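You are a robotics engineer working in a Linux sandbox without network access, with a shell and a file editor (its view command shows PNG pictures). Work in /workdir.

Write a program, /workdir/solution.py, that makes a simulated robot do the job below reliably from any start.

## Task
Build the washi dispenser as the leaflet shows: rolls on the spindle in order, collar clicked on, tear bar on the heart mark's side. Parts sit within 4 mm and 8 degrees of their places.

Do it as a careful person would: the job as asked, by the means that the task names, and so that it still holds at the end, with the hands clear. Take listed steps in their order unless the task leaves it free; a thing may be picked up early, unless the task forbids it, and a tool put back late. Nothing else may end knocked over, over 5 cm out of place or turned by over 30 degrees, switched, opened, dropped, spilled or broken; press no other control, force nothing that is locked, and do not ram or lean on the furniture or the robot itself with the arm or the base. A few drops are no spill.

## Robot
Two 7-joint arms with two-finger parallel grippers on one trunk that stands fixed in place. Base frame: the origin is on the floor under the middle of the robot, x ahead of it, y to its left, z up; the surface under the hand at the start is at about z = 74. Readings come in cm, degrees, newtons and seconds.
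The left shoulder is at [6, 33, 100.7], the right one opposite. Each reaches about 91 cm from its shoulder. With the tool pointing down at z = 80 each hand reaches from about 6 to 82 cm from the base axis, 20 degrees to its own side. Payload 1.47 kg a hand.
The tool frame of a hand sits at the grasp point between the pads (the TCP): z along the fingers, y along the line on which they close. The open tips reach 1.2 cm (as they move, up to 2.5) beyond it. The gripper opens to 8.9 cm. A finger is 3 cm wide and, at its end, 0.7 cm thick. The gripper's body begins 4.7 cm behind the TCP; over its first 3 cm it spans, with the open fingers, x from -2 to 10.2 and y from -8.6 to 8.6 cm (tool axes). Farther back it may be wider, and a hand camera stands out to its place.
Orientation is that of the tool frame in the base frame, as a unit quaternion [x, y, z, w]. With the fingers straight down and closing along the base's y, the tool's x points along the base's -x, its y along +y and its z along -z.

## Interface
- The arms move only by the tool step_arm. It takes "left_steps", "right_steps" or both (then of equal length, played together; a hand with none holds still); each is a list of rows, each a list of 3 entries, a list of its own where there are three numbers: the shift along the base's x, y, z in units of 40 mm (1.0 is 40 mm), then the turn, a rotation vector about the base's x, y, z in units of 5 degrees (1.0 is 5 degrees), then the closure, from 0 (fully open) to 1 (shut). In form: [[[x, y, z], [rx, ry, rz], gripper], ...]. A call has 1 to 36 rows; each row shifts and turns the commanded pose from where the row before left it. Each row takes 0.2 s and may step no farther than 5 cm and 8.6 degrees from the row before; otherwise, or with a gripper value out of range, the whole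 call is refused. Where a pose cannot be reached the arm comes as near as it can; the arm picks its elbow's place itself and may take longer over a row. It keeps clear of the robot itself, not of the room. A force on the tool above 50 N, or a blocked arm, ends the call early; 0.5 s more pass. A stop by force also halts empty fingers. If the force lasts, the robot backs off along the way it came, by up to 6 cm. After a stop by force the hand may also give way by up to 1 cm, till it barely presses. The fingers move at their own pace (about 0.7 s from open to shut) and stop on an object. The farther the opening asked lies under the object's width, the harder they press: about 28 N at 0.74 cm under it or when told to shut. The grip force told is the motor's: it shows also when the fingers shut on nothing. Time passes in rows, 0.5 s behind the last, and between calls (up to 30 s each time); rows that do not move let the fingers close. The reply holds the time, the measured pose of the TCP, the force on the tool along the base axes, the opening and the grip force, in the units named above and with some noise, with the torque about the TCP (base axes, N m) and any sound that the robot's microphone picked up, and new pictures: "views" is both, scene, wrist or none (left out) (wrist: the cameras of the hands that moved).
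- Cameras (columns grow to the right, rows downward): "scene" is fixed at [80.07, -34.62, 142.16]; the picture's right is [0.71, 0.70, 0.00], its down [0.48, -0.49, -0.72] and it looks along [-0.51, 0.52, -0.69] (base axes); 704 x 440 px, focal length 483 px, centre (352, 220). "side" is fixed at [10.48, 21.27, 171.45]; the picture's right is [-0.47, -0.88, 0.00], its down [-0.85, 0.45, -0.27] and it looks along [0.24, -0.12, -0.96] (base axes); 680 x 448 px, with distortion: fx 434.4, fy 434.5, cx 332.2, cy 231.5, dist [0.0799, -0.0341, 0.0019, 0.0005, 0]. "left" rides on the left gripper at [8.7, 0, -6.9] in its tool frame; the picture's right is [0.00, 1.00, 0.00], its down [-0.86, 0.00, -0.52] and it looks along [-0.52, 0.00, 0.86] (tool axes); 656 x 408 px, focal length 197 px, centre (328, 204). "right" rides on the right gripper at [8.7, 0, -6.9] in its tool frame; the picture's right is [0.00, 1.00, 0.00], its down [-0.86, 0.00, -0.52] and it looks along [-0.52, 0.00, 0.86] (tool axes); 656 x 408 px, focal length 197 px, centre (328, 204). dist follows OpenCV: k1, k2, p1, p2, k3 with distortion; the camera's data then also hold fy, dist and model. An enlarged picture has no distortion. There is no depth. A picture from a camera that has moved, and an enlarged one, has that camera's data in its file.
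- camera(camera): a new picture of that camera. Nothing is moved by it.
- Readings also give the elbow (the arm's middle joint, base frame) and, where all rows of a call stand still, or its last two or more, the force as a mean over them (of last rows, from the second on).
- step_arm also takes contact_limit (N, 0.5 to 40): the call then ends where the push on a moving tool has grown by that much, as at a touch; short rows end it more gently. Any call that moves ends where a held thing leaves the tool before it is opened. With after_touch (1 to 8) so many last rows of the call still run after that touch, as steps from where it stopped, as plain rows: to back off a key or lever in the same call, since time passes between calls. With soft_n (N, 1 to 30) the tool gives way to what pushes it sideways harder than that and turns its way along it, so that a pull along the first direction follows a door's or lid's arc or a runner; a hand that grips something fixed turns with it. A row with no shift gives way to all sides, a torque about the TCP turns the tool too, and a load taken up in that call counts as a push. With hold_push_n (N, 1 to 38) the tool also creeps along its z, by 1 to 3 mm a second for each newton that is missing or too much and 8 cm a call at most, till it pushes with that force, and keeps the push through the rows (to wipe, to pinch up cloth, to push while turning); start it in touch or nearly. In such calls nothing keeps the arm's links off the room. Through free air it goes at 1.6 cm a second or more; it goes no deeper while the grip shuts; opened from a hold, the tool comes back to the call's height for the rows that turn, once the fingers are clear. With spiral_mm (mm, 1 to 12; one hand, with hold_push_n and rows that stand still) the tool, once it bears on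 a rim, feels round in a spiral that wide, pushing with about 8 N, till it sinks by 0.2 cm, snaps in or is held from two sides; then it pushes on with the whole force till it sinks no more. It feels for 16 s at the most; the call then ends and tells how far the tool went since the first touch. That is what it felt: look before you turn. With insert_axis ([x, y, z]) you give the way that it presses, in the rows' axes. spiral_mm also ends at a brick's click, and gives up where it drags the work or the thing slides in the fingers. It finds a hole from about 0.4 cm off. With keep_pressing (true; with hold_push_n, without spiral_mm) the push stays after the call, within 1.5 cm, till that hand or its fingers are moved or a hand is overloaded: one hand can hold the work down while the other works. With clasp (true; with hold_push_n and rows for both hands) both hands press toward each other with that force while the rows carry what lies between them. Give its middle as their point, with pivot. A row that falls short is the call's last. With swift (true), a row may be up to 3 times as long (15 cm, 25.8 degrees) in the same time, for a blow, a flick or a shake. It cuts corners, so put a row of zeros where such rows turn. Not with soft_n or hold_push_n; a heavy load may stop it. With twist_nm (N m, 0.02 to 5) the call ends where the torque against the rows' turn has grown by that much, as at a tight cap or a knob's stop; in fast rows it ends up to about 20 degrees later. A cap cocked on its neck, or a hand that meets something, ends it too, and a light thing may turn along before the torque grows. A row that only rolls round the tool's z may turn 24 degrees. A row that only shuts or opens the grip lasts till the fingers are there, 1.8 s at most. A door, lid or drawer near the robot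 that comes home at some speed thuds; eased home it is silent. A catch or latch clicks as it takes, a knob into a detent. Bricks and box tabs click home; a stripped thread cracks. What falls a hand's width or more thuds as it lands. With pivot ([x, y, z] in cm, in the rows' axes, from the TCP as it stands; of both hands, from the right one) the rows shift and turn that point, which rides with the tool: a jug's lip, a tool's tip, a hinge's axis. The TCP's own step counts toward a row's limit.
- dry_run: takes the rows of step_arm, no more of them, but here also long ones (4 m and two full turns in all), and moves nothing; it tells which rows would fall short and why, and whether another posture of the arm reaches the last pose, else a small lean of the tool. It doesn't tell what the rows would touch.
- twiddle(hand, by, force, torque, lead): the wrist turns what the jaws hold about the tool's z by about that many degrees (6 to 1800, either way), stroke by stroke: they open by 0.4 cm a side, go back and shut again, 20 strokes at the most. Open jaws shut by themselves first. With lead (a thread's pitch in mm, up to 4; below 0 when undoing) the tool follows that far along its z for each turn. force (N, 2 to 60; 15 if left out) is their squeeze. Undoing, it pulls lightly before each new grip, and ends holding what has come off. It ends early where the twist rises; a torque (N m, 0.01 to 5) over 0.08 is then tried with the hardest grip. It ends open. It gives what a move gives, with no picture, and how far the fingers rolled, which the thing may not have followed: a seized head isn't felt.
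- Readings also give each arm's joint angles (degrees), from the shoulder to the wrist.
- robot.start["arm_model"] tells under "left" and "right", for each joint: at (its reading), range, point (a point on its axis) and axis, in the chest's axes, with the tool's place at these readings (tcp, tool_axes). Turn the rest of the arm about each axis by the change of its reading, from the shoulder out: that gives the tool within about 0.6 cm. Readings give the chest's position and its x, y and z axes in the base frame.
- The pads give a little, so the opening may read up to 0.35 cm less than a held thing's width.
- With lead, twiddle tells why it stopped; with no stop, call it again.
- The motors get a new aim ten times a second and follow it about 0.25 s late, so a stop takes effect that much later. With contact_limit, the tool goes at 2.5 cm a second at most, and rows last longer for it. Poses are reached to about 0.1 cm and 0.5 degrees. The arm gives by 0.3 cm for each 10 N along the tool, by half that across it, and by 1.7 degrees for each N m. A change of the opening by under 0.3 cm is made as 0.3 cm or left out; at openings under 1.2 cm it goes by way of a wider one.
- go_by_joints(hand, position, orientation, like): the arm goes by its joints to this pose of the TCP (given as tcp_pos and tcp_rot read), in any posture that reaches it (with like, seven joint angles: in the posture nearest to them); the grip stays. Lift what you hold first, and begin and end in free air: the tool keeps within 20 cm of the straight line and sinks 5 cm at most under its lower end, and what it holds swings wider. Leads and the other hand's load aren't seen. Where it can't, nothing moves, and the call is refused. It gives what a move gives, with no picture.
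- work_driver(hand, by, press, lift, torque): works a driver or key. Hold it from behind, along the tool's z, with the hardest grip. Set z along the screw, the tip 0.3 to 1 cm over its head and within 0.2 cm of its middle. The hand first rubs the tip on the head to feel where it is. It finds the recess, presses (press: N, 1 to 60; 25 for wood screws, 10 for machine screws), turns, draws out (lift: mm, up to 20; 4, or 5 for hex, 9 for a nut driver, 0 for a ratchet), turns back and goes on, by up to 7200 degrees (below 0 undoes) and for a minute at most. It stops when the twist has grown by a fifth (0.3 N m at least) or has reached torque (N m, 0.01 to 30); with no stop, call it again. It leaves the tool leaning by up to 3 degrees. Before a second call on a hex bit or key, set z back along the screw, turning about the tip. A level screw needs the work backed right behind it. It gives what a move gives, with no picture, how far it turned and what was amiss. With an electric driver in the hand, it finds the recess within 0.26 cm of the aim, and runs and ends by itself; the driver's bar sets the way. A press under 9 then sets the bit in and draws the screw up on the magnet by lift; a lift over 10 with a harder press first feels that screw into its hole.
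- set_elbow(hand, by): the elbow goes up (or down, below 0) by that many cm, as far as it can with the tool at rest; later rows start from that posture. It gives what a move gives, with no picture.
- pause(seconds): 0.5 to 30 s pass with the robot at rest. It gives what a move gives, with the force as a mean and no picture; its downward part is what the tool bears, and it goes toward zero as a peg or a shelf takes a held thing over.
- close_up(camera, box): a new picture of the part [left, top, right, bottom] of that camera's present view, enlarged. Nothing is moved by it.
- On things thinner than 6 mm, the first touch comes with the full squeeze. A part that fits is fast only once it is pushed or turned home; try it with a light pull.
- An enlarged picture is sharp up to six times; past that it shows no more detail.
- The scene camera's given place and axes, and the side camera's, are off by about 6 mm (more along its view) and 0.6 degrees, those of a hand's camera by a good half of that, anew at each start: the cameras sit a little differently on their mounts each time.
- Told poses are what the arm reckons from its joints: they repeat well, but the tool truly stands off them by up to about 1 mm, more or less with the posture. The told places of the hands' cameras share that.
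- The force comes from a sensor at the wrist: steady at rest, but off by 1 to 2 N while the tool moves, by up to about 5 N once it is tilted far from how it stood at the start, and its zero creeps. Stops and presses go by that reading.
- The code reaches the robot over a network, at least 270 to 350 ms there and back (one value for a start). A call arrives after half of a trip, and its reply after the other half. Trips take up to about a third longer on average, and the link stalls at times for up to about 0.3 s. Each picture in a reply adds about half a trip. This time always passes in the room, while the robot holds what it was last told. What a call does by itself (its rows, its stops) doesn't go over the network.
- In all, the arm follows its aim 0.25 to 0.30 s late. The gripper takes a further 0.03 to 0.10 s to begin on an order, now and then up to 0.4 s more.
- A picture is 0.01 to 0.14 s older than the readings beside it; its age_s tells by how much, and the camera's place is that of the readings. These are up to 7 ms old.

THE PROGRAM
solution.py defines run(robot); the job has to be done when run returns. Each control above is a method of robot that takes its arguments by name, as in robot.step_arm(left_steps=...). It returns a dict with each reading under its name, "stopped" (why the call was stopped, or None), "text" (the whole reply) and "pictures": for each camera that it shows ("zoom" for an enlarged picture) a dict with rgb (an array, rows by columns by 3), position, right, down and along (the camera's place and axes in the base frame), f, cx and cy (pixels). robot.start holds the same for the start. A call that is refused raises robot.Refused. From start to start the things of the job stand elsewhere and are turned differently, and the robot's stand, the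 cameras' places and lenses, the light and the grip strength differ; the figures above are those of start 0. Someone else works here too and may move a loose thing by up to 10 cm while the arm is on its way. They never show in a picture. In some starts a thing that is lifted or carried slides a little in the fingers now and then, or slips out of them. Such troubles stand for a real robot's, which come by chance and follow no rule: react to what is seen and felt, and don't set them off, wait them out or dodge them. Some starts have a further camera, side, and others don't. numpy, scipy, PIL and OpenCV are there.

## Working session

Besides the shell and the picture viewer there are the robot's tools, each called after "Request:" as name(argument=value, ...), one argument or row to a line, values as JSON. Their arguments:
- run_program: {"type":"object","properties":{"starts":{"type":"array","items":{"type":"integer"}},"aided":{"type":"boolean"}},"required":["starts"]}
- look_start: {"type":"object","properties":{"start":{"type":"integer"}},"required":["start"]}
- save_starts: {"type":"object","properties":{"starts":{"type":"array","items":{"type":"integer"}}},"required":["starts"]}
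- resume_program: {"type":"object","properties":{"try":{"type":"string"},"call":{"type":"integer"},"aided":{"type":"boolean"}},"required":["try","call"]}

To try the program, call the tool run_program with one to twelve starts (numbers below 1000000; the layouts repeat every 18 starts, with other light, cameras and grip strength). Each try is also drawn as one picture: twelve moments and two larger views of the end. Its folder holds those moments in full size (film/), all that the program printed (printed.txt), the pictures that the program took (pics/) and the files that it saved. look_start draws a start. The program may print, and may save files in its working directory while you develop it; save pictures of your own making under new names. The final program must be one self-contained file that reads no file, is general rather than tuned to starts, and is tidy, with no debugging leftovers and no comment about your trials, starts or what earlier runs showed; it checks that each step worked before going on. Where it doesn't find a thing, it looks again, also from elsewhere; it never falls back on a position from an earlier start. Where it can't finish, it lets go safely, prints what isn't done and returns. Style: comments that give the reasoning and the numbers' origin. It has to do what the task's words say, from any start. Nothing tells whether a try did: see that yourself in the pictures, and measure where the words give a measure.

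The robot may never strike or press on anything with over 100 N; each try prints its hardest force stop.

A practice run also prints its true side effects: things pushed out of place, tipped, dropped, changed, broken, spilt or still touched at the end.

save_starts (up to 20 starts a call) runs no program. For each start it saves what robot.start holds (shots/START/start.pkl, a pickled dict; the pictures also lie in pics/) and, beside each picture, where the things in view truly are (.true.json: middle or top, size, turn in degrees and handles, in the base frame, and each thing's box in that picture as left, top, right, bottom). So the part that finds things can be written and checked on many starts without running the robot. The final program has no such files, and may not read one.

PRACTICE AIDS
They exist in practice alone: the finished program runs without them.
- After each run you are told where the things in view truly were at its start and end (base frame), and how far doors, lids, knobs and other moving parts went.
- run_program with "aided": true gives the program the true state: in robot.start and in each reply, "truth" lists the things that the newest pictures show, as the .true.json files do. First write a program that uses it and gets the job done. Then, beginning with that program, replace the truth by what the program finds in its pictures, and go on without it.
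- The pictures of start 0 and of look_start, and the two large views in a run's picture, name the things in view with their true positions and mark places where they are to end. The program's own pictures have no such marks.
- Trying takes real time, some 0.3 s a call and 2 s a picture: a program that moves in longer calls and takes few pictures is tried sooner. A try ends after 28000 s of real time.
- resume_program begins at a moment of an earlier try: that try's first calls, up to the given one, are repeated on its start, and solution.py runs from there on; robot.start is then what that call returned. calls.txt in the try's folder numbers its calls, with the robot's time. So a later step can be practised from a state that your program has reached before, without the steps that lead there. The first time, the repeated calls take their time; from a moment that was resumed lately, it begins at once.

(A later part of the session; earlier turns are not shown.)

```bash
cd /workdir; ls runs | tail -20; wc -l src/*.py; ls runs/034_start439; grep -nE "STEP|TROUBLE|RECOG|VERIFY|PLAN|CONFIRM" runs/034_start439/log.txt | cut -c1-220 | head -120
```

```text
033_start433
033_start434
033_start435
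033_start436
033_start440
033_start451
033_start453
033_start458
034_start436
034_start437
034_start438
034_start439
034_start441
034_start442
034_start443
034_start444
034_start445
034_start446
034_start454
034_start472
   267 src/10_geometry.py
    89 src/20_parts.py
   287 src/30_vision.py
   228 src/40_arm.py
   126 src/45_kinds.py
   191 src/50_place.py
   331 src/60_survey.py
   682 src/70_job.py
  2201 total
calls.txt
film
film.png
log.txt
o026_first.jpg
o027_second.jpg
o028_tear.jpg
o033_pink.jpg
o034_pink.jpg
o035_pink.jpg
o036_pink.jpg
o037_pink.jpg
o038_collar.jpg
o039_spindle.jpg
o041_black.jpg
o043_teal.jpg
o045_orange.jpg
o048_purple.jpg
o051_pink.jpg
o053_collar.jpg
o055_spindle.jpg
o058_spindle.jpg
o069_sight.jpg
o070_sight.jpg
o079_conf.jpg
o080_conf.jpg
o084_pink.jpg
o094_sight.jpg
o095_sight.jpg
o1000_tear.jpg
o1005_first.jpg
o1008_first.jpg
o1010_first.jpg
o1013_first.jpg
o1016_first.jpg
o1017_first.jpg
o1022_first.jpg
o1023_first.jpg
o1024_first.jpg
o1025_first.jpg
o1027_first.jpg
o1029_first.jpg
o1031_first.jpg
o1034_first.jpg
o1035_first.jpg
o1040_first.jpg
o1043_first.jpg
o1045_first.jpg
o1047_first.jpg
o1050_first.jpg
o1051_first.jpg
o1056_first.jpg
o1059_first.jpg
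o1061_first.jpg
o1063_first.jpg
o1066_first.jpg
o1067_first.jpg
o106_conf.jpg
o1072_first.jpg
o1073_first.jpg
o1074_first.jpg
o1075_first.jpg
o1076_first.jpg
o1079_first.jpg
o107_conf.jpg
o1080_first.jpg
o1085_first.jpg
o1087_first.jpg
o1089_first.jpg
o1091_first.jpg
o1092_first.jpg
o1097_first.jpg
o1098_first.jpg
o1100_first.jpg
o1102_first.jpg
o1104_first.jpg
o1106_first.jpg
o1107_first.jpg
o1112_first.jpg
o1113_first.jpg
o1114_first.jpg
o1115_first.jpg
o1117_first.jpg
o1119_first.jpg
o1121_first.jpg
o1123_first.jpg
o1124_first.jpg
o1129_first.jpg
o112_teal.jpg
o1131_first.jpg
o1133_first.jpg
o1135_first.jpg
o1137_first.jpg
o1138_first.jpg
o1143_first.jpg
o1145_first.jpg
o1147_first.jpg
o1149_first.jpg
o1151_first.jpg
o1152_first.jpg
o1157_first.jpg
o1159_first.jpg
o1161_first.jpg
o1163_first.jpg
o1166_first.jpg
o1168_first.jpg
o1183_first.jpg
o1184_first.jpg
o1185_second.jpg
o1186_tear.jpg
o1191_first.jpg
o1194_first.jpg
o1196_first.jpg
o1199_first.jpg
o1202_first.jpg
o1203_first.jpg
o1208_first.jpg
o1210_first.jpg
o1212_first.jpg
o1214_first.jpg
o1217_first.jpg
o1218_first.jpg
o1223_first.jpg
o1224_first.jpg
o1225_first.jpg
o1226_first.jpg
o1227_first.jpg
o1228_first.jpg
o1229_first.jpg
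o1234_first.jpg
o1237_first.jpg
o1239_first.jpg
o123_sight.jpg
o1242_first.jpg
o1245_first.jpg
o1246_first.jpg
o124_sight.jpg
o1251_first.jpg
o1253_first.jpg
o1255_first.jpg
o1257_first.jpg
o1260_first.jpg
o1261_first.jpg
o1266_first.jpg
o1267_first.jpg
o1268_first.jpg
o1269_first.jpg
o1270_first.jpg
o1273_first.jpg
o1274_first.jpg
o1279_first.jpg
o1281_first.jpg
o1283_first.jpg
o1285_first.jpg
o1286_first.jpg
o1291_first.jpg
o1292_first.jpg
o1293_first.jpg
o1295_first.jpg
o1297_first.jpg
o1299_first.jpg
o1300_first.jpg
o1305_first.jpg
o1306_first.jpg
o1307_first.jpg
o1308_first.jpg
o1309_first.jpg
o1311_first.jpg
o1312_first.jpg
o1317_first.jpg
o1319_first.jpg
o1321_first.jpg
o1323_first.jpg
o1325_first.jpg
o1326_first.jpg
o1331_first.jpg
o1333_first.jpg
o1334_first.jpg
o1339_first.jpg
o1340_first.jpg
o1342_first.jpg
o1357_first.jpg
o1358_first.jpg
o1359_second.jpg
o135_conf.jpg
o1360_tear.jpg
o1365_first.jpg
o1368_first.jpg
o136_conf.jpg
o1370_first.jpg
o1372_first.jpg
o1375_first.jpg
o1376_first.jpg
o1381_first.jpg
o1384_first.jpg
o1386_first.jpg
o1389_first.jpg
o1392_first.jpg
o1393_first.jpg
o1398_first.jpg
o1399_first.jpg
o1400_first.jpg
o1401_first.jpg
o1403_first.jpg
o1405_first.jpg
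o1407_first.jpg
o1410_first.jpg
o1411_first.jpg
o1416_first.jpg
o1419_first.jpg
o141_orange.jpg
o1421_first.jpg
o1424_first.jpg
o1427_first.jpg
o1428_first.jpg
o1433_first.jpg
o1435_first.jpg
o1437_first.jpg
o1439_first.jpg
o1442_first.jpg
o1443_first.jpg
o1448_first.jpg
o1451_first.jpg
o1453_first.jpg
o1456_first.jpg
o1459_first.jpg
o1460_first.jpg
o1465_first.jpg
o1467_first.jpg
o1469_first.jpg
o1471_first.jpg
o1472_first.jpg
o1477_first.jpg
o1478_first.jpg
o1480_first.jpg
o1482_first.jpg
o1484_first.jpg
o1486_first.jpg
o1487_first.jpg
o1492_first.jpg
o1493_first.jpg
o1494_first.jpg
o1496_first.jpg
o1498_first.jpg
o1500_first.jpg
o1501_first.jpg
o1506_first.jpg
o1507_first.jpg
o1508_first.jpg
o1510_first.jpg
o1512_first.jpg
o1514_first.jpg
o1516_first.jpg
o1517_first.jpg
o151_sight.jpg
o1522_first.jpg
o1523_first.jpg
o1524_first.jpg
o1526_first.jpg
o1528_first.jpg
o152_sight.jpg
o1530_first.jpg
o1532_first.jpg
o1533_first.jpg
o1538_first.jpg
o1539_first.jpg
o1540_first.jpg
o1541_first.jpg
o1542_first.jpg
o1544_first.jpg
o1547_first.jpg
o163_conf.jpg
o164_conf.jpg
o168_purple.jpg
o178_sight.jpg
o179_sight.jpg
o190_conf.jpg
o191_conf.jpg
o195_black.jpg
o205_sight.jpg
o206_sight.jpg
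o217_conf.jpg
o218_conf.jpg
o221_collar.jpg
o231_sight.jpg
o232_sight.jpg
o241_conf.jpg
o242_conf.jpg
o256_base.jpg
o260_first.jpg
o276_first.jpg
o277_first.jpg
o278_second.jpg
o279_tear.jpg
o284_first.jpg
o287_first.jpg
o289_first.jpg
o292_first.jpg
o295_first.jpg
o296_first.jpg
o301_first.jpg
o303_first.jpg
o305_first.jpg
o307_first.jpg
o310_first.jpg
o311_first.jpg
o316_first.jpg
o317_first.jpg
o318_first.jpg
o319_first.jpg
o320_first.jpg
o321_first.jpg
o326_first.jpg
o329_first.jpg
o331_first.jpg
o333_first.jpg
o336_first.jpg
o337_first.jpg
o342_first.jpg
o343_first.jpg
o344_first.jpg
o345_first.jpg
o348_first.jpg
o349_first.jpg
o354_first.jpg
o356_first.jpg
o358_first.jpg
o360_first.jpg
o361_first.jpg
o366_first.jpg
o367_first.jpg
o368_first.jpg
o370_first.jpg
o372_first.jpg
o374_first.jpg
o375_first.jpg
o380_first.jpg
o381_first.jpg
o382_first.jpg
o383_first.jpg
o384_first.jpg
o386_first.jpg
o387_first.jpg
o392_first.jpg
o394_first.jpg
o396_first.jpg
o398_first.jpg
o400_first.jpg
o401_first.jpg
o406_first.jpg
o407_first.jpg
o408_first.jpg
o409_first.jpg
o411_first.jpg
o412_first.jpg
o417_first.jpg
o418_first.jpg
o419_first.jpg
o420_first.jpg
o421_first.jpg
o423_first.jpg
o425_first.jpg
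o439_first.jpg
o440_first.jpg
o441_second.jpg
o442_tear.jpg
o447_first.jpg
o448_first.jpg
o449_first.jpg
o450_first.jpg
o451_first.jpg
o454_first.jpg
o456_first.jpg
o458_first.jpg
o461_first.jpg
o462_first.jpg
o467_first.jpg
o470_first.jpg
o472_first.jpg
o475_first.jpg
o478_first.jpg
o479_first.jpg
o484_first.jpg
o486_first.jpg
o488_first.jpg
o490_first.jpg
o493_first.jpg
o494_first.jpg
o499_first.jpg
o502_first.jpg
o504_first.jpg
o507_first.jpg
o510_first.jpg
o511_first.jpg
o516_first.jpg
o517_first.jpg
o518_first.jpg
o520_first.jpg
o522_first.jpg
o524_first.jpg
o527_first.jpg
o528_first.jpg
o533_first.jpg
o534_first.jpg
o535_first.jpg
o538_first.jpg
o540_first.jpg
o542_first.jpg
o544_first.jpg
o545_first.jpg
o550_first.jpg
o551_first.jpg
o552_first.jpg
o553_first.jpg
o555_first.jpg
o557_first.jpg
o559_first.jpg
o561_first.jpg
o562_first.jpg
o567_first.jpg
o569_first.jpg
o571_first.jpg
o573_first.jpg
o574_first.jpg
o579_first.jpg
o581_first.jpg
o583_first.jpg
o585_first.jpg
o586_first.jpg
o591_first.jpg
o592_first.jpg
o593_first.jpg
o595_first.jpg
o597_first.jpg
o599_first.jpg
o601_first.jpg
o602_first.jpg
o604_first.jpg
o606_first.jpg
o608_first.jpg
o610_first.jpg
o611_first.jpg
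o616_first.jpg
o617_first.jpg
o618_first.jpg
o619_first.jpg
o620_first.jpg
o622_first.jpg
o625_first.jpg
o642_first.jpg
o643_first.jpg
o644_second.jpg
o645_tear.jpg
o650_first.jpg
o652_first.jpg
o654_first.jpg
o656_first.jpg
o659_first.jpg
o660_first.jpg
o665_first.jpg
o668_first.jpg
o670_first.jpg
o672_first.jpg
o675_first.jpg
o676_first.jpg
o681_first.jpg
o684_first.jpg
o686_first.jpg
o689_first.jpg
o692_first.jpg
o693_first.jpg
o698_first.jpg
o700_first.jpg
o702_first.jpg
o704_first.jpg
o707_first.jpg
o708_first.jpg
o713_first.jpg
o716_first.jpg
o718_first.jpg
o721_first.jpg
o724_first.jpg
o725_first.jpg
o730_first.jpg
o731_first.jpg
o732_first.jpg
o734_first.jpg
o736_first.jpg
o738_first.jpg
o740_first.jpg
o741_first.jpg
o746_first.jpg
o748_first.jpg
o750_first.jpg
o752_first.jpg
o753_first.jpg
o758_first.jpg
o759_first.jpg
o760_first.jpg
o762_first.jpg
o764_first.jpg
o766_first.jpg
o768_first.jpg
o769_first.jpg
o774_first.jpg
o776_first.jpg
o778_first.jpg
o780_first.jpg
o781_first.jpg
o786_first.jpg
o788_first.jpg
o790_first.jpg
o792_first.jpg
o794_first.jpg
o795_first.jpg
o797_first.jpg
o799_first.jpg
o801_first.jpg
o802_first.jpg
o803_first.jpg
o808_first.jpg
o809_first.jpg
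o810_first.jpg
o812_first.jpg
o814_first.jpg
o816_first.jpg
o818_first.jpg
o820_first.jpg
o831_first.jpg
o832_first.jpg
o833_second.jpg
o834_tear.jpg
o839_first.jpg
o842_first.jpg
o844_first.jpg
o846_first.jpg
o849_first.jpg
o850_first.jpg
o855_first.jpg
o856_first.jpg
o857_first.jpg
o858_first.jpg
o859_first.jpg
o862_first.jpg
o864_first.jpg
o866_first.jpg
o869_first.jpg
o870_first.jpg
o875_first.jpg
o878_first.jpg
o880_first.jpg
o883_first.jpg
o886_first.jpg
o887_first.jpg
o892_first.jpg
o894_first.jpg
o896_first.jpg
o898_first.jpg
o901_first.jpg
o902_first.jpg
o907_first.jpg
o908_first.jpg
o909_first.jpg
o910_first.jpg
o911_first.jpg
o914_first.jpg
o915_first.jpg
o920_first.jpg
o922_first.jpg
o924_first.jpg
o926_first.jpg
o927_first.jpg
o932_first.jpg
o933_first.jpg
o935_first.jpg
o937_first.jpg
o939_first.jpg
o941_first.jpg
o942_first.jpg
o947_first.jpg
o948_first.jpg
o949_first.jpg
o950_first.jpg
o952_first.jpg
o954_first.jpg
o956_first.jpg
o958_first.jpg
o959_first.jpg
o964_first.jpg
o966_first.jpg
o968_first.jpg
o970_first.jpg
o972_first.jpg
o973_first.jpg
o978_first.jpg
o979_first.jpg
o980_first.jpg
o981_first.jpg
o982_first.jpg
o985_first.jpg
o987_first.jpg
o997_first.jpg
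o998_first.jpg
o999_second.jpg
pics
printed.txt
r026_first.jpg
r027_second.jpg
r028_tear.jpg
r033_pink.jpg
r034_pink.jpg
r035_pink.jpg
r036_pink.jpg
r037_pink.jpg
r038_collar.jpg
r039_spindle.jpg
r041_black.jpg
r043_teal.jpg
r045_orange.jpg
r048_purple.jpg
r051_pink.jpg
r053_collar.jpg
r055_spindle.jpg
r1000_tear.jpg
r1005_first.jpg
r1022_first.jpg
r1025_first.jpg
r1040_first.jpg
r1056_first.jpg
r1085_first.jpg
r1097_first.jpg
r1098_first.jpg
r1115_first.jpg
r1129_first.jpg
r1143_first.jpg
r1157_first.jpg
r1166_first.jpg
r1185_second.jpg
r1186_tear.jpg
r1191_first.jpg
r1208_first.jpg
r1223_first.jpg
r1234_first.jpg
r1251_first.jpg
r1267_first.jpg
r1279_first.jpg
r1293_first.jpg
r1307_first.jpg
r1317_first.jpg
r1321_first.jpg
r1340_first.jpg
r1359_second.jpg
r1360_tear.jpg
r1365_first.jpg
r1381_first.jpg
r1398_first.jpg
r1401_first.jpg
r1403_first.jpg
r1416_first.jpg
r1433_first.jpg
r1448_first.jpg
r1465_first.jpg
r1477_first.jpg
r1478_first.jpg
r1494_first.jpg
r1508_first.jpg
r1524_first.jpg
r1544_first.jpg
r256_base.jpg
r278_second.jpg
r279_tear.jpg
r284_first.jpg
r301_first.jpg
r316_first.jpg
r326_first.jpg
r342_first.jpg
r354_first.jpg
r366_first.jpg
r368_first.jpg
r392_first.jpg
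r421_first.jpg
r425_first.jpg
r441_second.jpg
r442_tear.jpg
r451_first.jpg
r467_first.jpg
r484_first.jpg
r499_first.jpg
r518_first.jpg
r533_first.jpg
r535_first.jpg
r538_first.jpg
r553_first.jpg
r557_first.jpg
r567_first.jpg
r579_first.jpg
r593_first.jpg
r602_first.jpg
r606_first.jpg
r611_first.jpg
r622_first.jpg
r644_second.jpg
r645_tear.jpg
r650_first.jpg
r665_first.jpg
r681_first.jpg
r698_first.jpg
r713_first.jpg
r730_first.jpg
r732_first.jpg
r746_first.jpg
r760_first.jpg
r774_first.jpg
r786_first.jpg
r795_first.jpg
r810_first.jpg
r814_first.jpg
r818_first.jpg
r833_second.jpg
r834_tear.jpg
r839_first.jpg
r855_first.jpg
r859_first.jpg
r875_first.jpg
r892_first.jpg
r907_first.jpg
r920_first.jpg
r932_first.jpg
r933_first.jpg
r950_first.jpg
r964_first.jpg
r985_first.jpg
r999_second.jpg
rec.pkl
solution.py
1:[0s #0] STEP survey
34:[52s #26] RECOG first cheek [36.28 16.79 76.75] [-0. -0.  1.] [ 1.   -0.01  0.  ]
36:[52s #27] RECOG second cheek [30.25 16.81 76.75] [ 0.   -0.01  1.  ] [ 1.   -0.01 -0.  ]
38:[52s #28] RECOG tear bar [45.8  16.15 76.5 ] [-0.    0.01  1.  ] [-1.    0.01 -0.  ]
41:[52s #33] RECOG pink roll [ 45.13 -16.79  75.74] [-0.   -0.01  1.  ] [-0.    1.    0.01]
44:[52s #34] RECOG pink roll [ 52.76 -14.82  75.75] [-0.   -0.01  1.  ] [-0.    1.    0.01]
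47:[52s #35] RECOG pink roll [ 38.29 -26.83  75.76] [-0. -0.  1.] [-0.  1.  0.]
50:[52s #36] RECOG pink roll [25.29  1.03 75.75] [-0.   -0.01  1.  ] [-0.    1.    0.01]
53:[52s #37] RECOG pink roll [ 27.9  -27.97  75.75] [-0. -0.  1.] [-0.  1.  0.]
57:[52s #38] RECOG collar [ 23.8  -17.27  75.54] [-0.59 -0.    0.81] [ 0. -1. -0.]
60:[52s #39] RECOG spindle [44.06 -3.32 76.76] [-0.66 -0.75 -0.03] [ 0.75 -0.66 -0.  ]
64:[71s #41] RECOG black roll [ 45.24 -16.8   75.75] [-0. -0.  1.] [-0.  1.  0.]
65:[71s #41] VERIFY black roll [ 45.13 -16.79  75.74] [0.11 0.11]
69:[74s #43] RECOG teal roll [ 52.84 -14.8   75.75] [-0. -0.  1.] [-0.  1.  0.]
70:[74s #43] VERIFY teal roll [ 52.76 -14.82  75.75] [0.09 0.23]
74:[76s #45] RECOG orange roll [ 38.45 -26.89  75.74] [-0. -0.  1.] [0. 1. 0.]
75:[76s #45] VERIFY orange roll [ 38.29 -26.83  75.76] [0.18 0.16]
81:[83s #48] RECOG purple roll [25.27  0.74 75.75] [ 0. -0.  1.] [-0.  1.  0.]
82:[83s #48] VERIFY purple roll [25.29  1.03 75.75] [0.3  0.55]
88:[88s #51] RECOG pink roll [ 28.   -28.14  75.74] [-0. -0.  1.] [-0.  1.  0.]
89:[88s #51] VERIFY pink roll [ 27.9  -27.97  75.75] [0.2  0.11]
93:[91s #53] RECOG collar [ 23.88 -17.45  75.54] [-0.59  0.    0.81] [-0. -1.  0.]
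94:[91s #53] VERIFY collar [ 23.8  -17.27  75.54] [0.2  0.12]
98:[94s #55] RECOG spindle [44.07 -3.36 76.7 ] [-0.66 -0.75 -0.04] [ 0.75 -0.66 -0.  ]
99:[94s #55] VERIFY spindle [44.06 -3.32 76.76] [0.07 0.67]
100:[94s #55] STEP spindle
101:[94s #55] PLAN spindle left [ 62.  30.  -2. 103. -38.  66. 130.] w 3.0 G [ 1.72 -0.   -1.03] [-0.82  0.   -0.57] open 4.8 3.9s
127:[143s #80] CONFIRM spindle 2 0.73 455 [ 0.02  0.03  0.    0.12 -0.26 -0.  ] | host 0.72 189 [-0.03  0.04  0.   -0.08  0.21 -0.3 ] | obs [array([-0.13, -0.16, -0.05])] ('ERR', array([-0.  , -0.02,  0.  ]), np.float64(
130:[148s #81] STEP pink roll
131:[148s #81] PLAN pink roll right [ 13. -14.   0. 154.  -1.  60.  -1.] w 4.2 G [-0.16  0.    2.19] [ 0.34  0.   -0.94] open 6.0 4.4s
158:[197s #107] CONFIRM pink roll 2 0.79 311 [-0.11 -0.    0.16 -0.34  0.06  0.  ] | host 0.54 370 [-0.02  0.02  0.02  1.62  0.4  -0.  ] | obs [array([0.11, 0.08, 0.  ])] ('ERR', array([ 0.02, -0.01,  0.15]), np.float64(
161:[202s #108] STEP teal roll
162:[202s #108] PLAN teal roll right [ 21.  16.  -0. 120.   0.  44. 126.] w 4.2 G [0.   0.   1.93] [ 0.  0. -1.] open 6.0 1.0s
190:[273s #136] CONFIRM teal roll 2 0.8 245 [-0.05 -0.05  0.04 -0.23  0.37 -0.  ] | host 0.59 394 [-0.01 -0.02 -0.01 -0.04 -0.01 -0.  ] | obs [array([-0.14,  0.01,  0.08])] ('ERR', array([ 0.06, -0.03,  0.05]), np.float6
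194:[280s #138] STEP orange roll
195:[280s #138] PLAN orange roll right [ 11. -14.  -0. 156.   0.  38. -19.] w 4.2 G [0.   0.   1.93] [ 0.  0. -1.] open 6.0 0.8s
221:[328s #164] CONFIRM orange roll 2 0.83 267 [ 0.03 -0.03  0.04  0.05 -0.07 -0.  ] | host 0.55 499 [-0.02 -0.02 -0.04 -0.    0.2   0.  ] | obs [array([-0.01, -0.01,  0.23])] ('ERR', array([-0.01,  0.04,  0.08]), np.flo
224:[333s #165] STEP purple roll
225:[333s #165] PLAN purple roll right [ 60.  -3.   0. 144.   0.  39.  60.] w 4.2 G [0.   0.   1.93] [ 0.  0. -1.] open 6.0 0.8s
251:[378s #191] CONFIRM purple roll 2 0.83 276 [-0.02 -0.02  0.04  0.58  0.19 -0.  ] | host 0.54 589 [-0.02 -0.03 -0.01 -0.31 -0.04  0.  ] | obs [array([-0.01,  0.02,  0.17])] ('ERR', array([0.04, 0.04, 0.05]), np.float6
254:[383s #192] STEP black roll
255:[383s #192] PLAN black roll right [ 22.   3.  -0. 137.   0.  40.   7.] w 4.2 G [0.   0.   1.93] [ 0.  0. -1.] open 6.0 0.7s
281:[428s #218] CONFIRM black roll 2 0.86 443 [-0.03  0.01  0.12  0.04  0.13 -0.  ] | host 0.56 669 [ 0.01 -0.03  0.07  0.3   0.14  0.  ] | obs [array([0.01, 0.01, 0.26])] ('ERR', array([0.01, 0.04, 0.05]), np.float64(0.
284:[432s #219] STEP collar
285:[432s #219] PLAN collar right [ 36. -29.  -1. 165.   6.  51.  32.] w 3.8 G [-1.41  0.    2.26] [ 0.71  0.   -0.71] open 5.6 4.5s
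308:[475s #242] CONFIRM collar 2 0.73 365 [-0.02 -0.06  0.01 -0.16 -0.03 -0.  ] | host 0.62 898 [ 0.04  0.03 -0.02 -0.06  0.    0.  ] | obs [array([-0.07, -0.05,  0.06])] ('ERR', array([ 0.02, -0.04,  0.03]), np.float64(
321:[501s #253] STEP find_heart
326:[509s #256] RECOG base [34.19 -2.83 77.  ] [0. 0. 1.] [0.01 1.   0.  ]
327:[509s #257] STEP first cheek
328:[509s #257] PLAN first cheek left [ 29. -16.  -0. 150.  -0.  46. -62.] w 0.6 G [0.   0.   4.69] [ 0.  0. -1.] open 2.4 0.3s
342:[534s #268] TROUBLE the first cheek has left the fingers
352:[545s #278] RECOG second cheek [30.26 16.79 76.75] [ 0. -0.  1.] [ 1.   -0.01 -0.  ]
354:[545s #279] RECOG tear bar [45.81 16.09 76.5 ] [0.   0.02 1.  ] [-1.    0.01  0.  ]
357:[545s #284] RECOG first cheek [38.72 15.15 82.11] [-0.01 -1.   -0.07] [-0.99  0.    0.14]
371:[594s #292] VERIFY first cheek [38.72 15.15 82.11] REFUTED
380:[603s #301] RECOG first cheek [38.38 16.52 80.22] [-0.06 -0.9  -0.42] [-0.99  0.    0.14]
390:[644s #307] VERIFY first cheek [38.38 16.52 80.22] REFUTED
399:[652s #316] RECOG first cheek [38.59 14.88 81.44] [ 0.   -1.    0.06] [-0.99  0.    0.14]
407:[652s #326] RECOG first cheek [38.69 15.43 82.12] [-0.03 -0.98 -0.2 ] [-0.99  0.    0.14]
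419:[720s #333] VERIFY first cheek [38.69 15.43 82.12] REFUTED
428:[728s #342] RECOG first cheek [38.59 14.98 81.56] [-0.05 -0.95 -0.31] [-0.99  0.    0.14]
440:[757s #354] RECOG first cheek [47.38 37.61 78.96] [-0.05 -0.47 -0.88] [-1.    0.    0.06]
447:[791s #358] VERIFY first cheek [47.38 37.61 78.96] REFUTED
454:[796s #366] RECOG first cheek [47.31 38.11 78.95] [-0.07 -0.44 -0.89] [-1.    0.    0.08]
457:[796s #368] RECOG first cheek [47.38 41.6  79.33] [-0.05 -0.85 -0.53] [-1.    0.01  0.09]
464:[835s #372] VERIFY first cheek [47.38 41.6  79.33] REFUTED
481:[872s #392] RECOG first cheek [ 54.03 -29.86  80.17] [ 0.08  0.51 -0.86] [-1.    0.   -0.09]
491:[914s #398] VERIFY first cheek [ 54.03 -29.86  80.17] REFUTED
511:[949s #421] RECOG first cheek [ 19.17 -29.71  79.03] [-0.06  0.95 -0.29] [-0.97  0.    0.23]
518:[986s #425] RECOG first cheek [ 17.76 -27.27  78.8 ] [ 0.27 -0.44 -0.86] [-0.95  0.   -0.3 ]
524:[995s #430] TROUBLE the right hand was stopped 0.7 cm short
536:[1008s #441] RECOG second cheek [30.26 16.76 76.75] [ 0. -0.  1.] [ 1.   -0.01 -0.  ]
538:[1008s #442] RECOG tear bar [45.81 16.15 76.5 ] [0. 0. 1.] [-1.    0.01  0.  ]
545:[1008s #451] RECOG first cheek [33.58 11.8  77.24] [ 0.4  -0.3   0.87] [-0.01 -0.95 -0.32]
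557:[1056s #458] VERIFY first cheek [33.58 11.8  77.24] REFUTED
566:[1064s #467] RECOG first cheek [38.61 15.15 81.61] [-0.06 -0.92 -0.38] [-0.99  0.    0.14]
580:[1106s #475] VERIFY first cheek [38.61 15.15 81.61] REFUTED
589:[1116s #484] RECOG first cheek [38.42 15.86 80.26] [-0.06 -0.89 -0.45] [-0.99  0.    0.14]
599:[1154s #490] VERIFY first cheek [38.42 15.86 80.26] REFUTED
608:[1163s #499] RECOG first cheek [38.61 15.09 81.5 ] [-0. -1.  0.] [-0.99  0.    0.14]
622:[1207s #507] VERIFY first cheek [38.61 15.09 81.5 ] REFUTED
633:[1216s #518] RECOG first cheek [34.76 10.94 78.51] [ 0.1  -0.43  0.9 ] [-0.   -0.9  -0.44]
643:[1259s #524] VERIFY first cheek [34.76 10.94 78.51] REFUTED
652:[1267s #533] RECOG first cheek [38.63 14.74 81.8 ] [ 0.02 -0.99  0.16] [-0.99  0.    0.14]
655:[1267s #535] RECOG first cheek [34.29 11.88 77.26] [-0.41 -0.3   0.86] [-0.01 -0.94 -0.33]
661:[1299s #538] RECOG first cheek [32.68 13.26 79.85] [ 0.44 -0.25 -0.86] [ 0.   -0.96  0.28]
668:[1313s #542] VERIFY first cheek [34.29 11.88 77.26] REFUTED
678:[1319s #553] RECOG first cheek [33.7  12.41 79.47] [ 1.   -0.   -0.08] [-0.   -1.   -0.01]
685:[1348s #557] RECOG first cheek [33.4  10.93 78.09] [ 0.99  0.04 -0.09] [-0.   -0.9  -0.44]
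689:[1355s #559] VERIFY first cheek [33.7  12.41 79.47] REFUTED
696:[1360s #567] RECOG first cheek [47.32 38.09 78.96] [-0.07 -0.44 -0.89] [-1.    0.    0.08]
703:[1395s #571] VERIFY first cheek [47.32 38.09 78.96] REFUTED
710:[1400s #579] RECOG first cheek [47.5  41.38 79.32] [-0.01 -0.86 -0.51] [-1.    0.02 -0.  ]
717:[1434s #583] VERIFY first cheek [47.5  41.38 79.32] REFUTED
726:[1439s #593] RECOG first cheek [ 40.74 -29.94  80.42] [ 0.85 -0.1  -0.52] [ 0.    0.98 -0.19]
736:[1480s #599] VERIFY first cheek [ 40.74 -29.94  80.42] REFUTED
741:[1485s #602] RECOG first cheek [36.39 16.73 76.69] [ 0.31 -0.25  0.92] [ 0.95 -0.   -0.32]
748:[1496s #606] RECOG first cheek [38.11 17.54 76.07] [ 0.48 -0.37  0.8 ] [ 0.86 -0.   -0.51]
752:[1502s #608] VERIFY first cheek [36.39 16.73 76.69] REFUTED
757:[1508s #611] RECOG first cheek [36.35 16.96 76.58] [ 0.31 -0.25  0.92] [ 0.95 -0.   -0.32]
767:[1537s #622] RECOG first cheek [ 19.09 -29.59  79.  ] [-0.06  0.96 -0.27] [-0.97  0.    0.23]
768:[1537s #622] PLAN first cheek right [ 65.  15.  -0. 139. -16.  86. 157.] w 0.6 G [-1.2  0.   4.2] [ 0.71  0.   -0.71] open 2.4 0.1s
776:[1554s #629] TROUBLE the fingers closed to 0.0 cm on the first cheek
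791:[1582s #644] RECOG second cheek [30.23 16.62 76.75] [ 0. -0.  1.] [ 1. -0. -0.]
793:[1582s #645] RECOG tear bar [45.75 16.13 76.5 ] [-0.   -0.01  1.  ] [-1.  0. -0.]
796:[1582s #650] RECOG first cheek [38.39 16.51 80.23] [-0.06 -0.9  -0.43] [-0.99  0.    0.14]
806:[1620s #656] VERIFY first cheek [38.39 16.51 80.23] REFUTED
815:[1630s #665] RECOG first cheek [38.61 15.32 81.43] [ 0.04 -0.95  0.31] [-0.99  0.    0.14]
827:[1669s #672] VERIFY first cheek [38.61 15.32 81.43] REFUTED
836:[1676s #681] RECOG first cheek [38.75 15.26 82.53] [-0.02 -0.99 -0.15] [-0.99  0.    0.14]
850:[1720s #689] VERIFY first cheek [38.75 15.26 82.53] REFUTED
859:[1730s #698] RECOG first cheek [38.41 15.58 80.27] [-0.07 -0.88 -0.46] [-0.99  0.    0.14]
869:[1771s #704] VERIFY first cheek [38.41 15.58 80.27] REFUTED
878:[1779s #713] RECOG first cheek [38.67 14.91 81.81] [ 0.02 -0.99  0.14] [-0.99  0.    0.14]
892:[1821s #721] VERIFY first cheek [38.67 14.91 81.81] REFUTED
901:[1830s #730] RECOG first cheek [38.41 15.83 80.25] [-0.06 -0.89 -0.44] [-0.99  0.    0.14]
904:[1830s #732] RECOG first cheek [34.77 10.85 78.64] [ 0.01 -0.44  0.9 ] [-0.   -0.9  -0.44]
914:[1866s #738] VERIFY first cheek [34.77 10.85 78.64] REFUTED
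921:[1871s #746] RECOG first cheek [47.38 37.19 79.35] [-0.03 -0.84 -0.55] [-1.    0.    0.05]
928:[1902s #750] VERIFY first cheek [47.38 37.19 79.35] REFUTED
```

View /workdir/runs/034_start439/film.png

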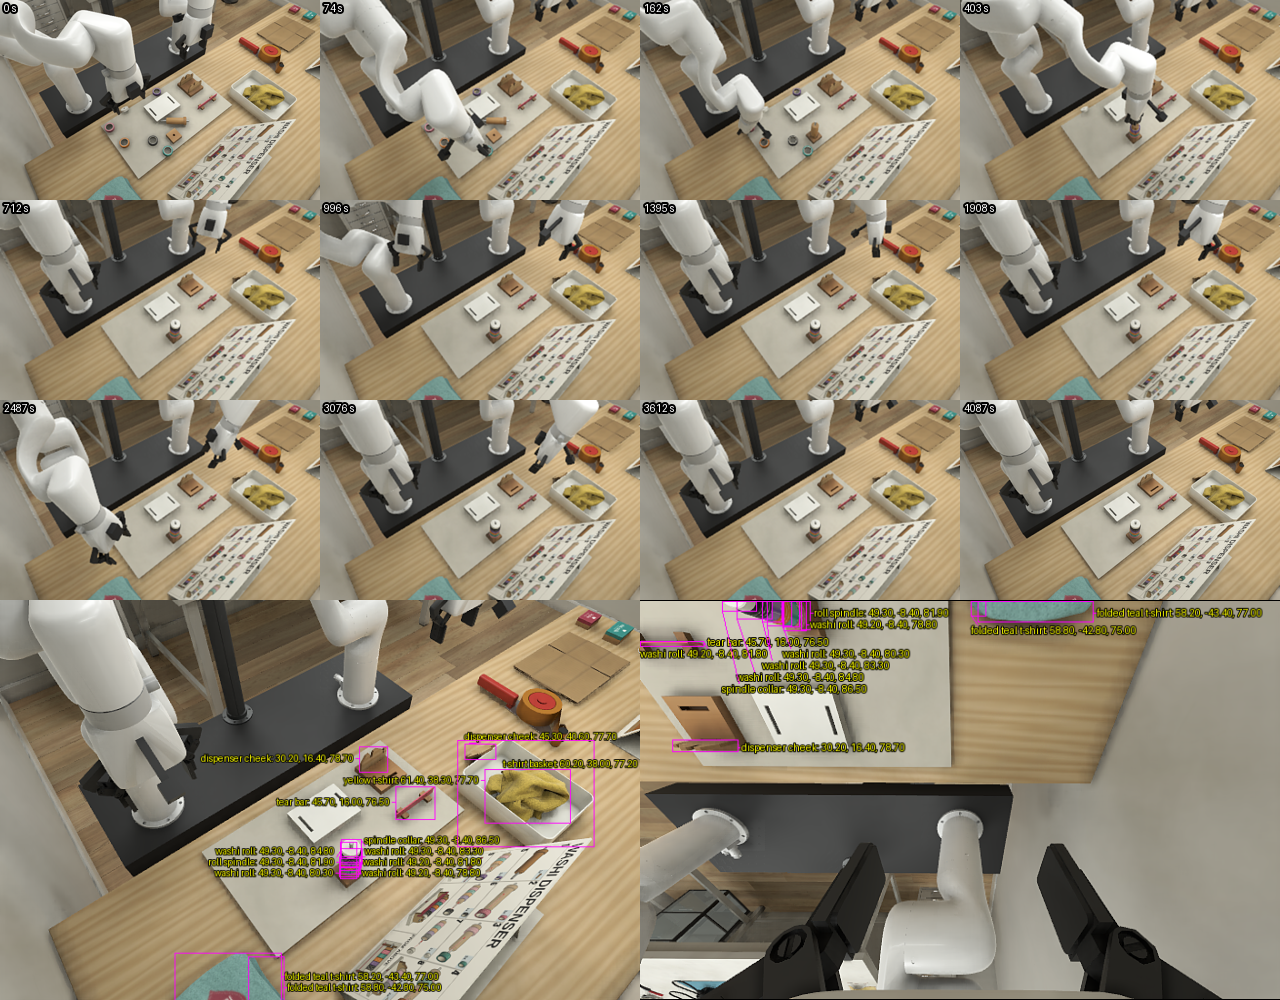

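```bash
cd /workdir; sed -n 321,372p runs/034_start439/log.txt | cut -c1-260; cat runs/034_start439/printed.txt | head -30; ls runs/034_start439/film; ls runs/034_start439/pics | sed -n 1,5p
```

```text
[501s #253] STEP find_heart
[501s #253] ROUTE right - 2 top 100 mid 5.9 2.5s
[505s #254]   swing right [ 49.34 -20.39  99.56] [ 21.  -4.  -5. 117.  -0.  67.   2.] dq 0.2
[509s #255]   swing right [23.83 -7.96 94.64] [  57.  -53.    0.  169.   -7.   40. -163.] dq 0.2
[509s #256] examine base 0.89 292 [34.19 -2.83 77.03] [-0. -0.  1.] d [0.05 0.22]
[509s #256] RECOG base [34.19 -2.83 77.  ] [0. 0. 1.] [0.01 1.   0.  ]
[509s #257] STEP first cheek
[509s #257] PLAN first cheek left [ 29. -16.  -0. 150.  -0.  46. -62.] w 0.6 G [0.   0.   4.69] [ 0.  0. -1.] open 2.4 0.3s
[509s #257] ROUTE right - 1 top 110 mid 7.0 0.3s
[515s #258]   swing right [ 32.01 -33.01 109.66] [ -1. -42.   0. 131.   0.  91.  -0.] dq 0.8
[515s #258] ROUTE left - 1 top 110 mid 9 0.1s
[517s #259]   swing left [36.29 16.7  87.4 ] [ 28. -16.   1. 150.  -0.  46. -62.] dq 0.9
[517s #260] examine first cheek 0.69 266 [36.21 16.51 76.75] [ 0. -0.  1.] d [0.29 0.23]
[520s #261]   line left [36.21 16.49 85.44] err [-0.01  0.08 -0.  ] [ 0.17  0.13 -0.17] F [0.2, 0.4, 0.2] w 2.36 
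[522s #262]   line left [36.21 16.5  81.44] err [-0.05  0.09  0.05] [ 0.17 -0.04  0.31] F [0.1, 0.4, 0.2] w 2.36 
[525s #264]   open left -0.4 -> 0.59 27.3 F [0.1, 0.1, 0.3]
[527s #265]   line left [36.18 16.56 84.02] err [-0.01  0.03  0.09] [0. 0. 0.] F [-0.1, 0.3, -0.2] w 0.59 
[529s #266]   line left [36.18 16.56 88.02] err [0.02 0.07 0.1 ] [0. 0. 0.] F [0.2, 0.2, -0.2] w 0.59 
[529s #266] ROUTE left first cheek 2 top 93 mid 5.8 0.7s
[532s #267]   swing left [36.21 28.51 93.14] [ 19. -31. -10. 151.  -6.  60. -76.] dq 0.3
[534s #268]   TEXT go_by_joints ['heard: thud', 'stopped (left hand): the held thing left the tool; the commanded pose is now the measured one']
[534s #268] TROUBLE the first cheek has left the fingers
[539s #271]   open left 8.9 -> 8.87 0.0 F [0.0, 0.3, 0.3]
[540s #272] ROUTE left - 1 top 110 mid 9 0.2s
[542s #273]   swing left [ 31.96  32.96 109.69] [  1. -42.  -0. 131.  -0.  91.   0.] dq 1.0
[542s #273] ROUTE right - 1 top 110 mid 9 0.1s
[545s #274]   swing right [ 38.71  -7.21 108.36] [ 38. -21.  -0. 122.   2.  68.  -8.] dq 0.2
[545s #275] BOARD [39.18 -2.73 75.  ] [0.04 0.  ]
[545s #276] examine first cheek 0.03 70 [38.12 23.99 88.36] [-0.01 -0.01  1.  ] d [0.36 1.79]
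[545s #277] examine first cheek 0.29 306 [36.33 16.53 76.72] [ 0.18 -0.    0.98] d [ 0.27 10.57]
[545s #278] examine second cheek 0.73 321 [30.31 16.72 76.91] [ 0. -0.  1.] d [0.2  0.19]
[545s #278] RECOG second cheek [30.26 16.79 76.75] [ 0. -0.  1.] [ 1.   -0.01 -0.  ]
[545s #279] examine tear bar 0.74 265 [45.85 16.45 75.71] [0.   0.02 1.  ] d [0.84 0.31]
[545s #279] RECOG tear bar [45.81 16.09 76.5 ] [0.   0.02 1.  ] [-1.    0.01  0.  ]
[545s #283] proposals first cheek [(0.16, [38, 15, 81]), (0.15, [36, -31, 79]), (0.15, [40, -34, 80]), (0.13, [46, 12, 79]), (0.12, [34, 17, 82]), (0.12, [34, 13, 82])]
[545s #284] examine first cheek 0.43 321 [38.61 14.57 81.32] [-0.01 -1.   -0.03] d [ 0.85 11.73]
[545s #284] RECOG first cheek [38.72 15.15 82.11] [-0.01 -1.   -0.07] [-0.99  0.    0.14]
[545s #284] ROUTE right - 1 top 110 mid 9 0.1s
[574s #285]   swing right [ 32.07 -32.91 109.66] [  0. -42.   0. 131.   0.  91.  -0.] dq 0.2
[574s #285] ROUTE left - 1 top 110 mid 9 0.1s
[576s #286]   swing left [ 44.1   16.28 102.02] [ 13.  -2.   2. 109.  14.  86.  43.] dq 2.8
[576s #287] examine first cheek 0.07 351 [38.9  15.19 81.97] [-0.04 -1.   -0.07] d [0.23 1.85]
[576s #287] ROUTE left - 1 top 103 mid 9 0.1s
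[582s #288]   swing left [ 35.58  18.62 101.99] [ 19. -42.  -0. 149.  14.  60. 134.] dq 0.5
[582s #289] examine first cheek 0.05 356 [38.83 15.28 82.09] [ 0.02 -1.   -0.08] d [0.17 2.33]
[582s #289] ROUTE left - 1 top 110 mid 9 0.2s
[589s #290]   swing left [ 31.97  32.97 109.73] [ -0. -42.   0. 131.   0.  91.  -0.] dq 0.3
[589s #290] ROUTE right - 1 top 110 mid 9 0.2s
[594s #291]   swing right [ 33.42  10.08 102.13] [  56.   -6.    5.  120.  -12.   50. -143.] dq 5.3
[594s #292] examine first cheek 0.19 340 [38.45 15.06 82.26] [ 0.04 -1.   -0.08] d [0.32 2.98]
[594s #292] VERIFY first cheek [38.72 15.15 82.11] REFUTED
[594s #292] ROUTE right - 1 top 110 mid 9 0.2s
the first cheek has left the fingers
the right hand was stopped 0.7 cm short
the fingers closed to 0.0 cm on the first cheek
the right hand was stopped 1.2 cm short
the right hand was stopped 2.0 cm short
the fingers closed to 0.0 cm on the first cheek
the right hand was stopped 1.9 cm short
the first cheek is no longer where it was
Not done: set the first cheek in; set the second cheek in; lay the spindle in the notches; set the tear bar in; check the dispenser
00_0s.png
01_74s.png
02_162s.png
03_403s.png
04_712s.png
05_996s.png
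06_1395s.png
07_1908s.png
08_2487s.png
09_3076s.png
10_3612s.png
11_4087s.png
000_left.json
000_left.png
000_right.json
000_right.png
000_scene.json
```

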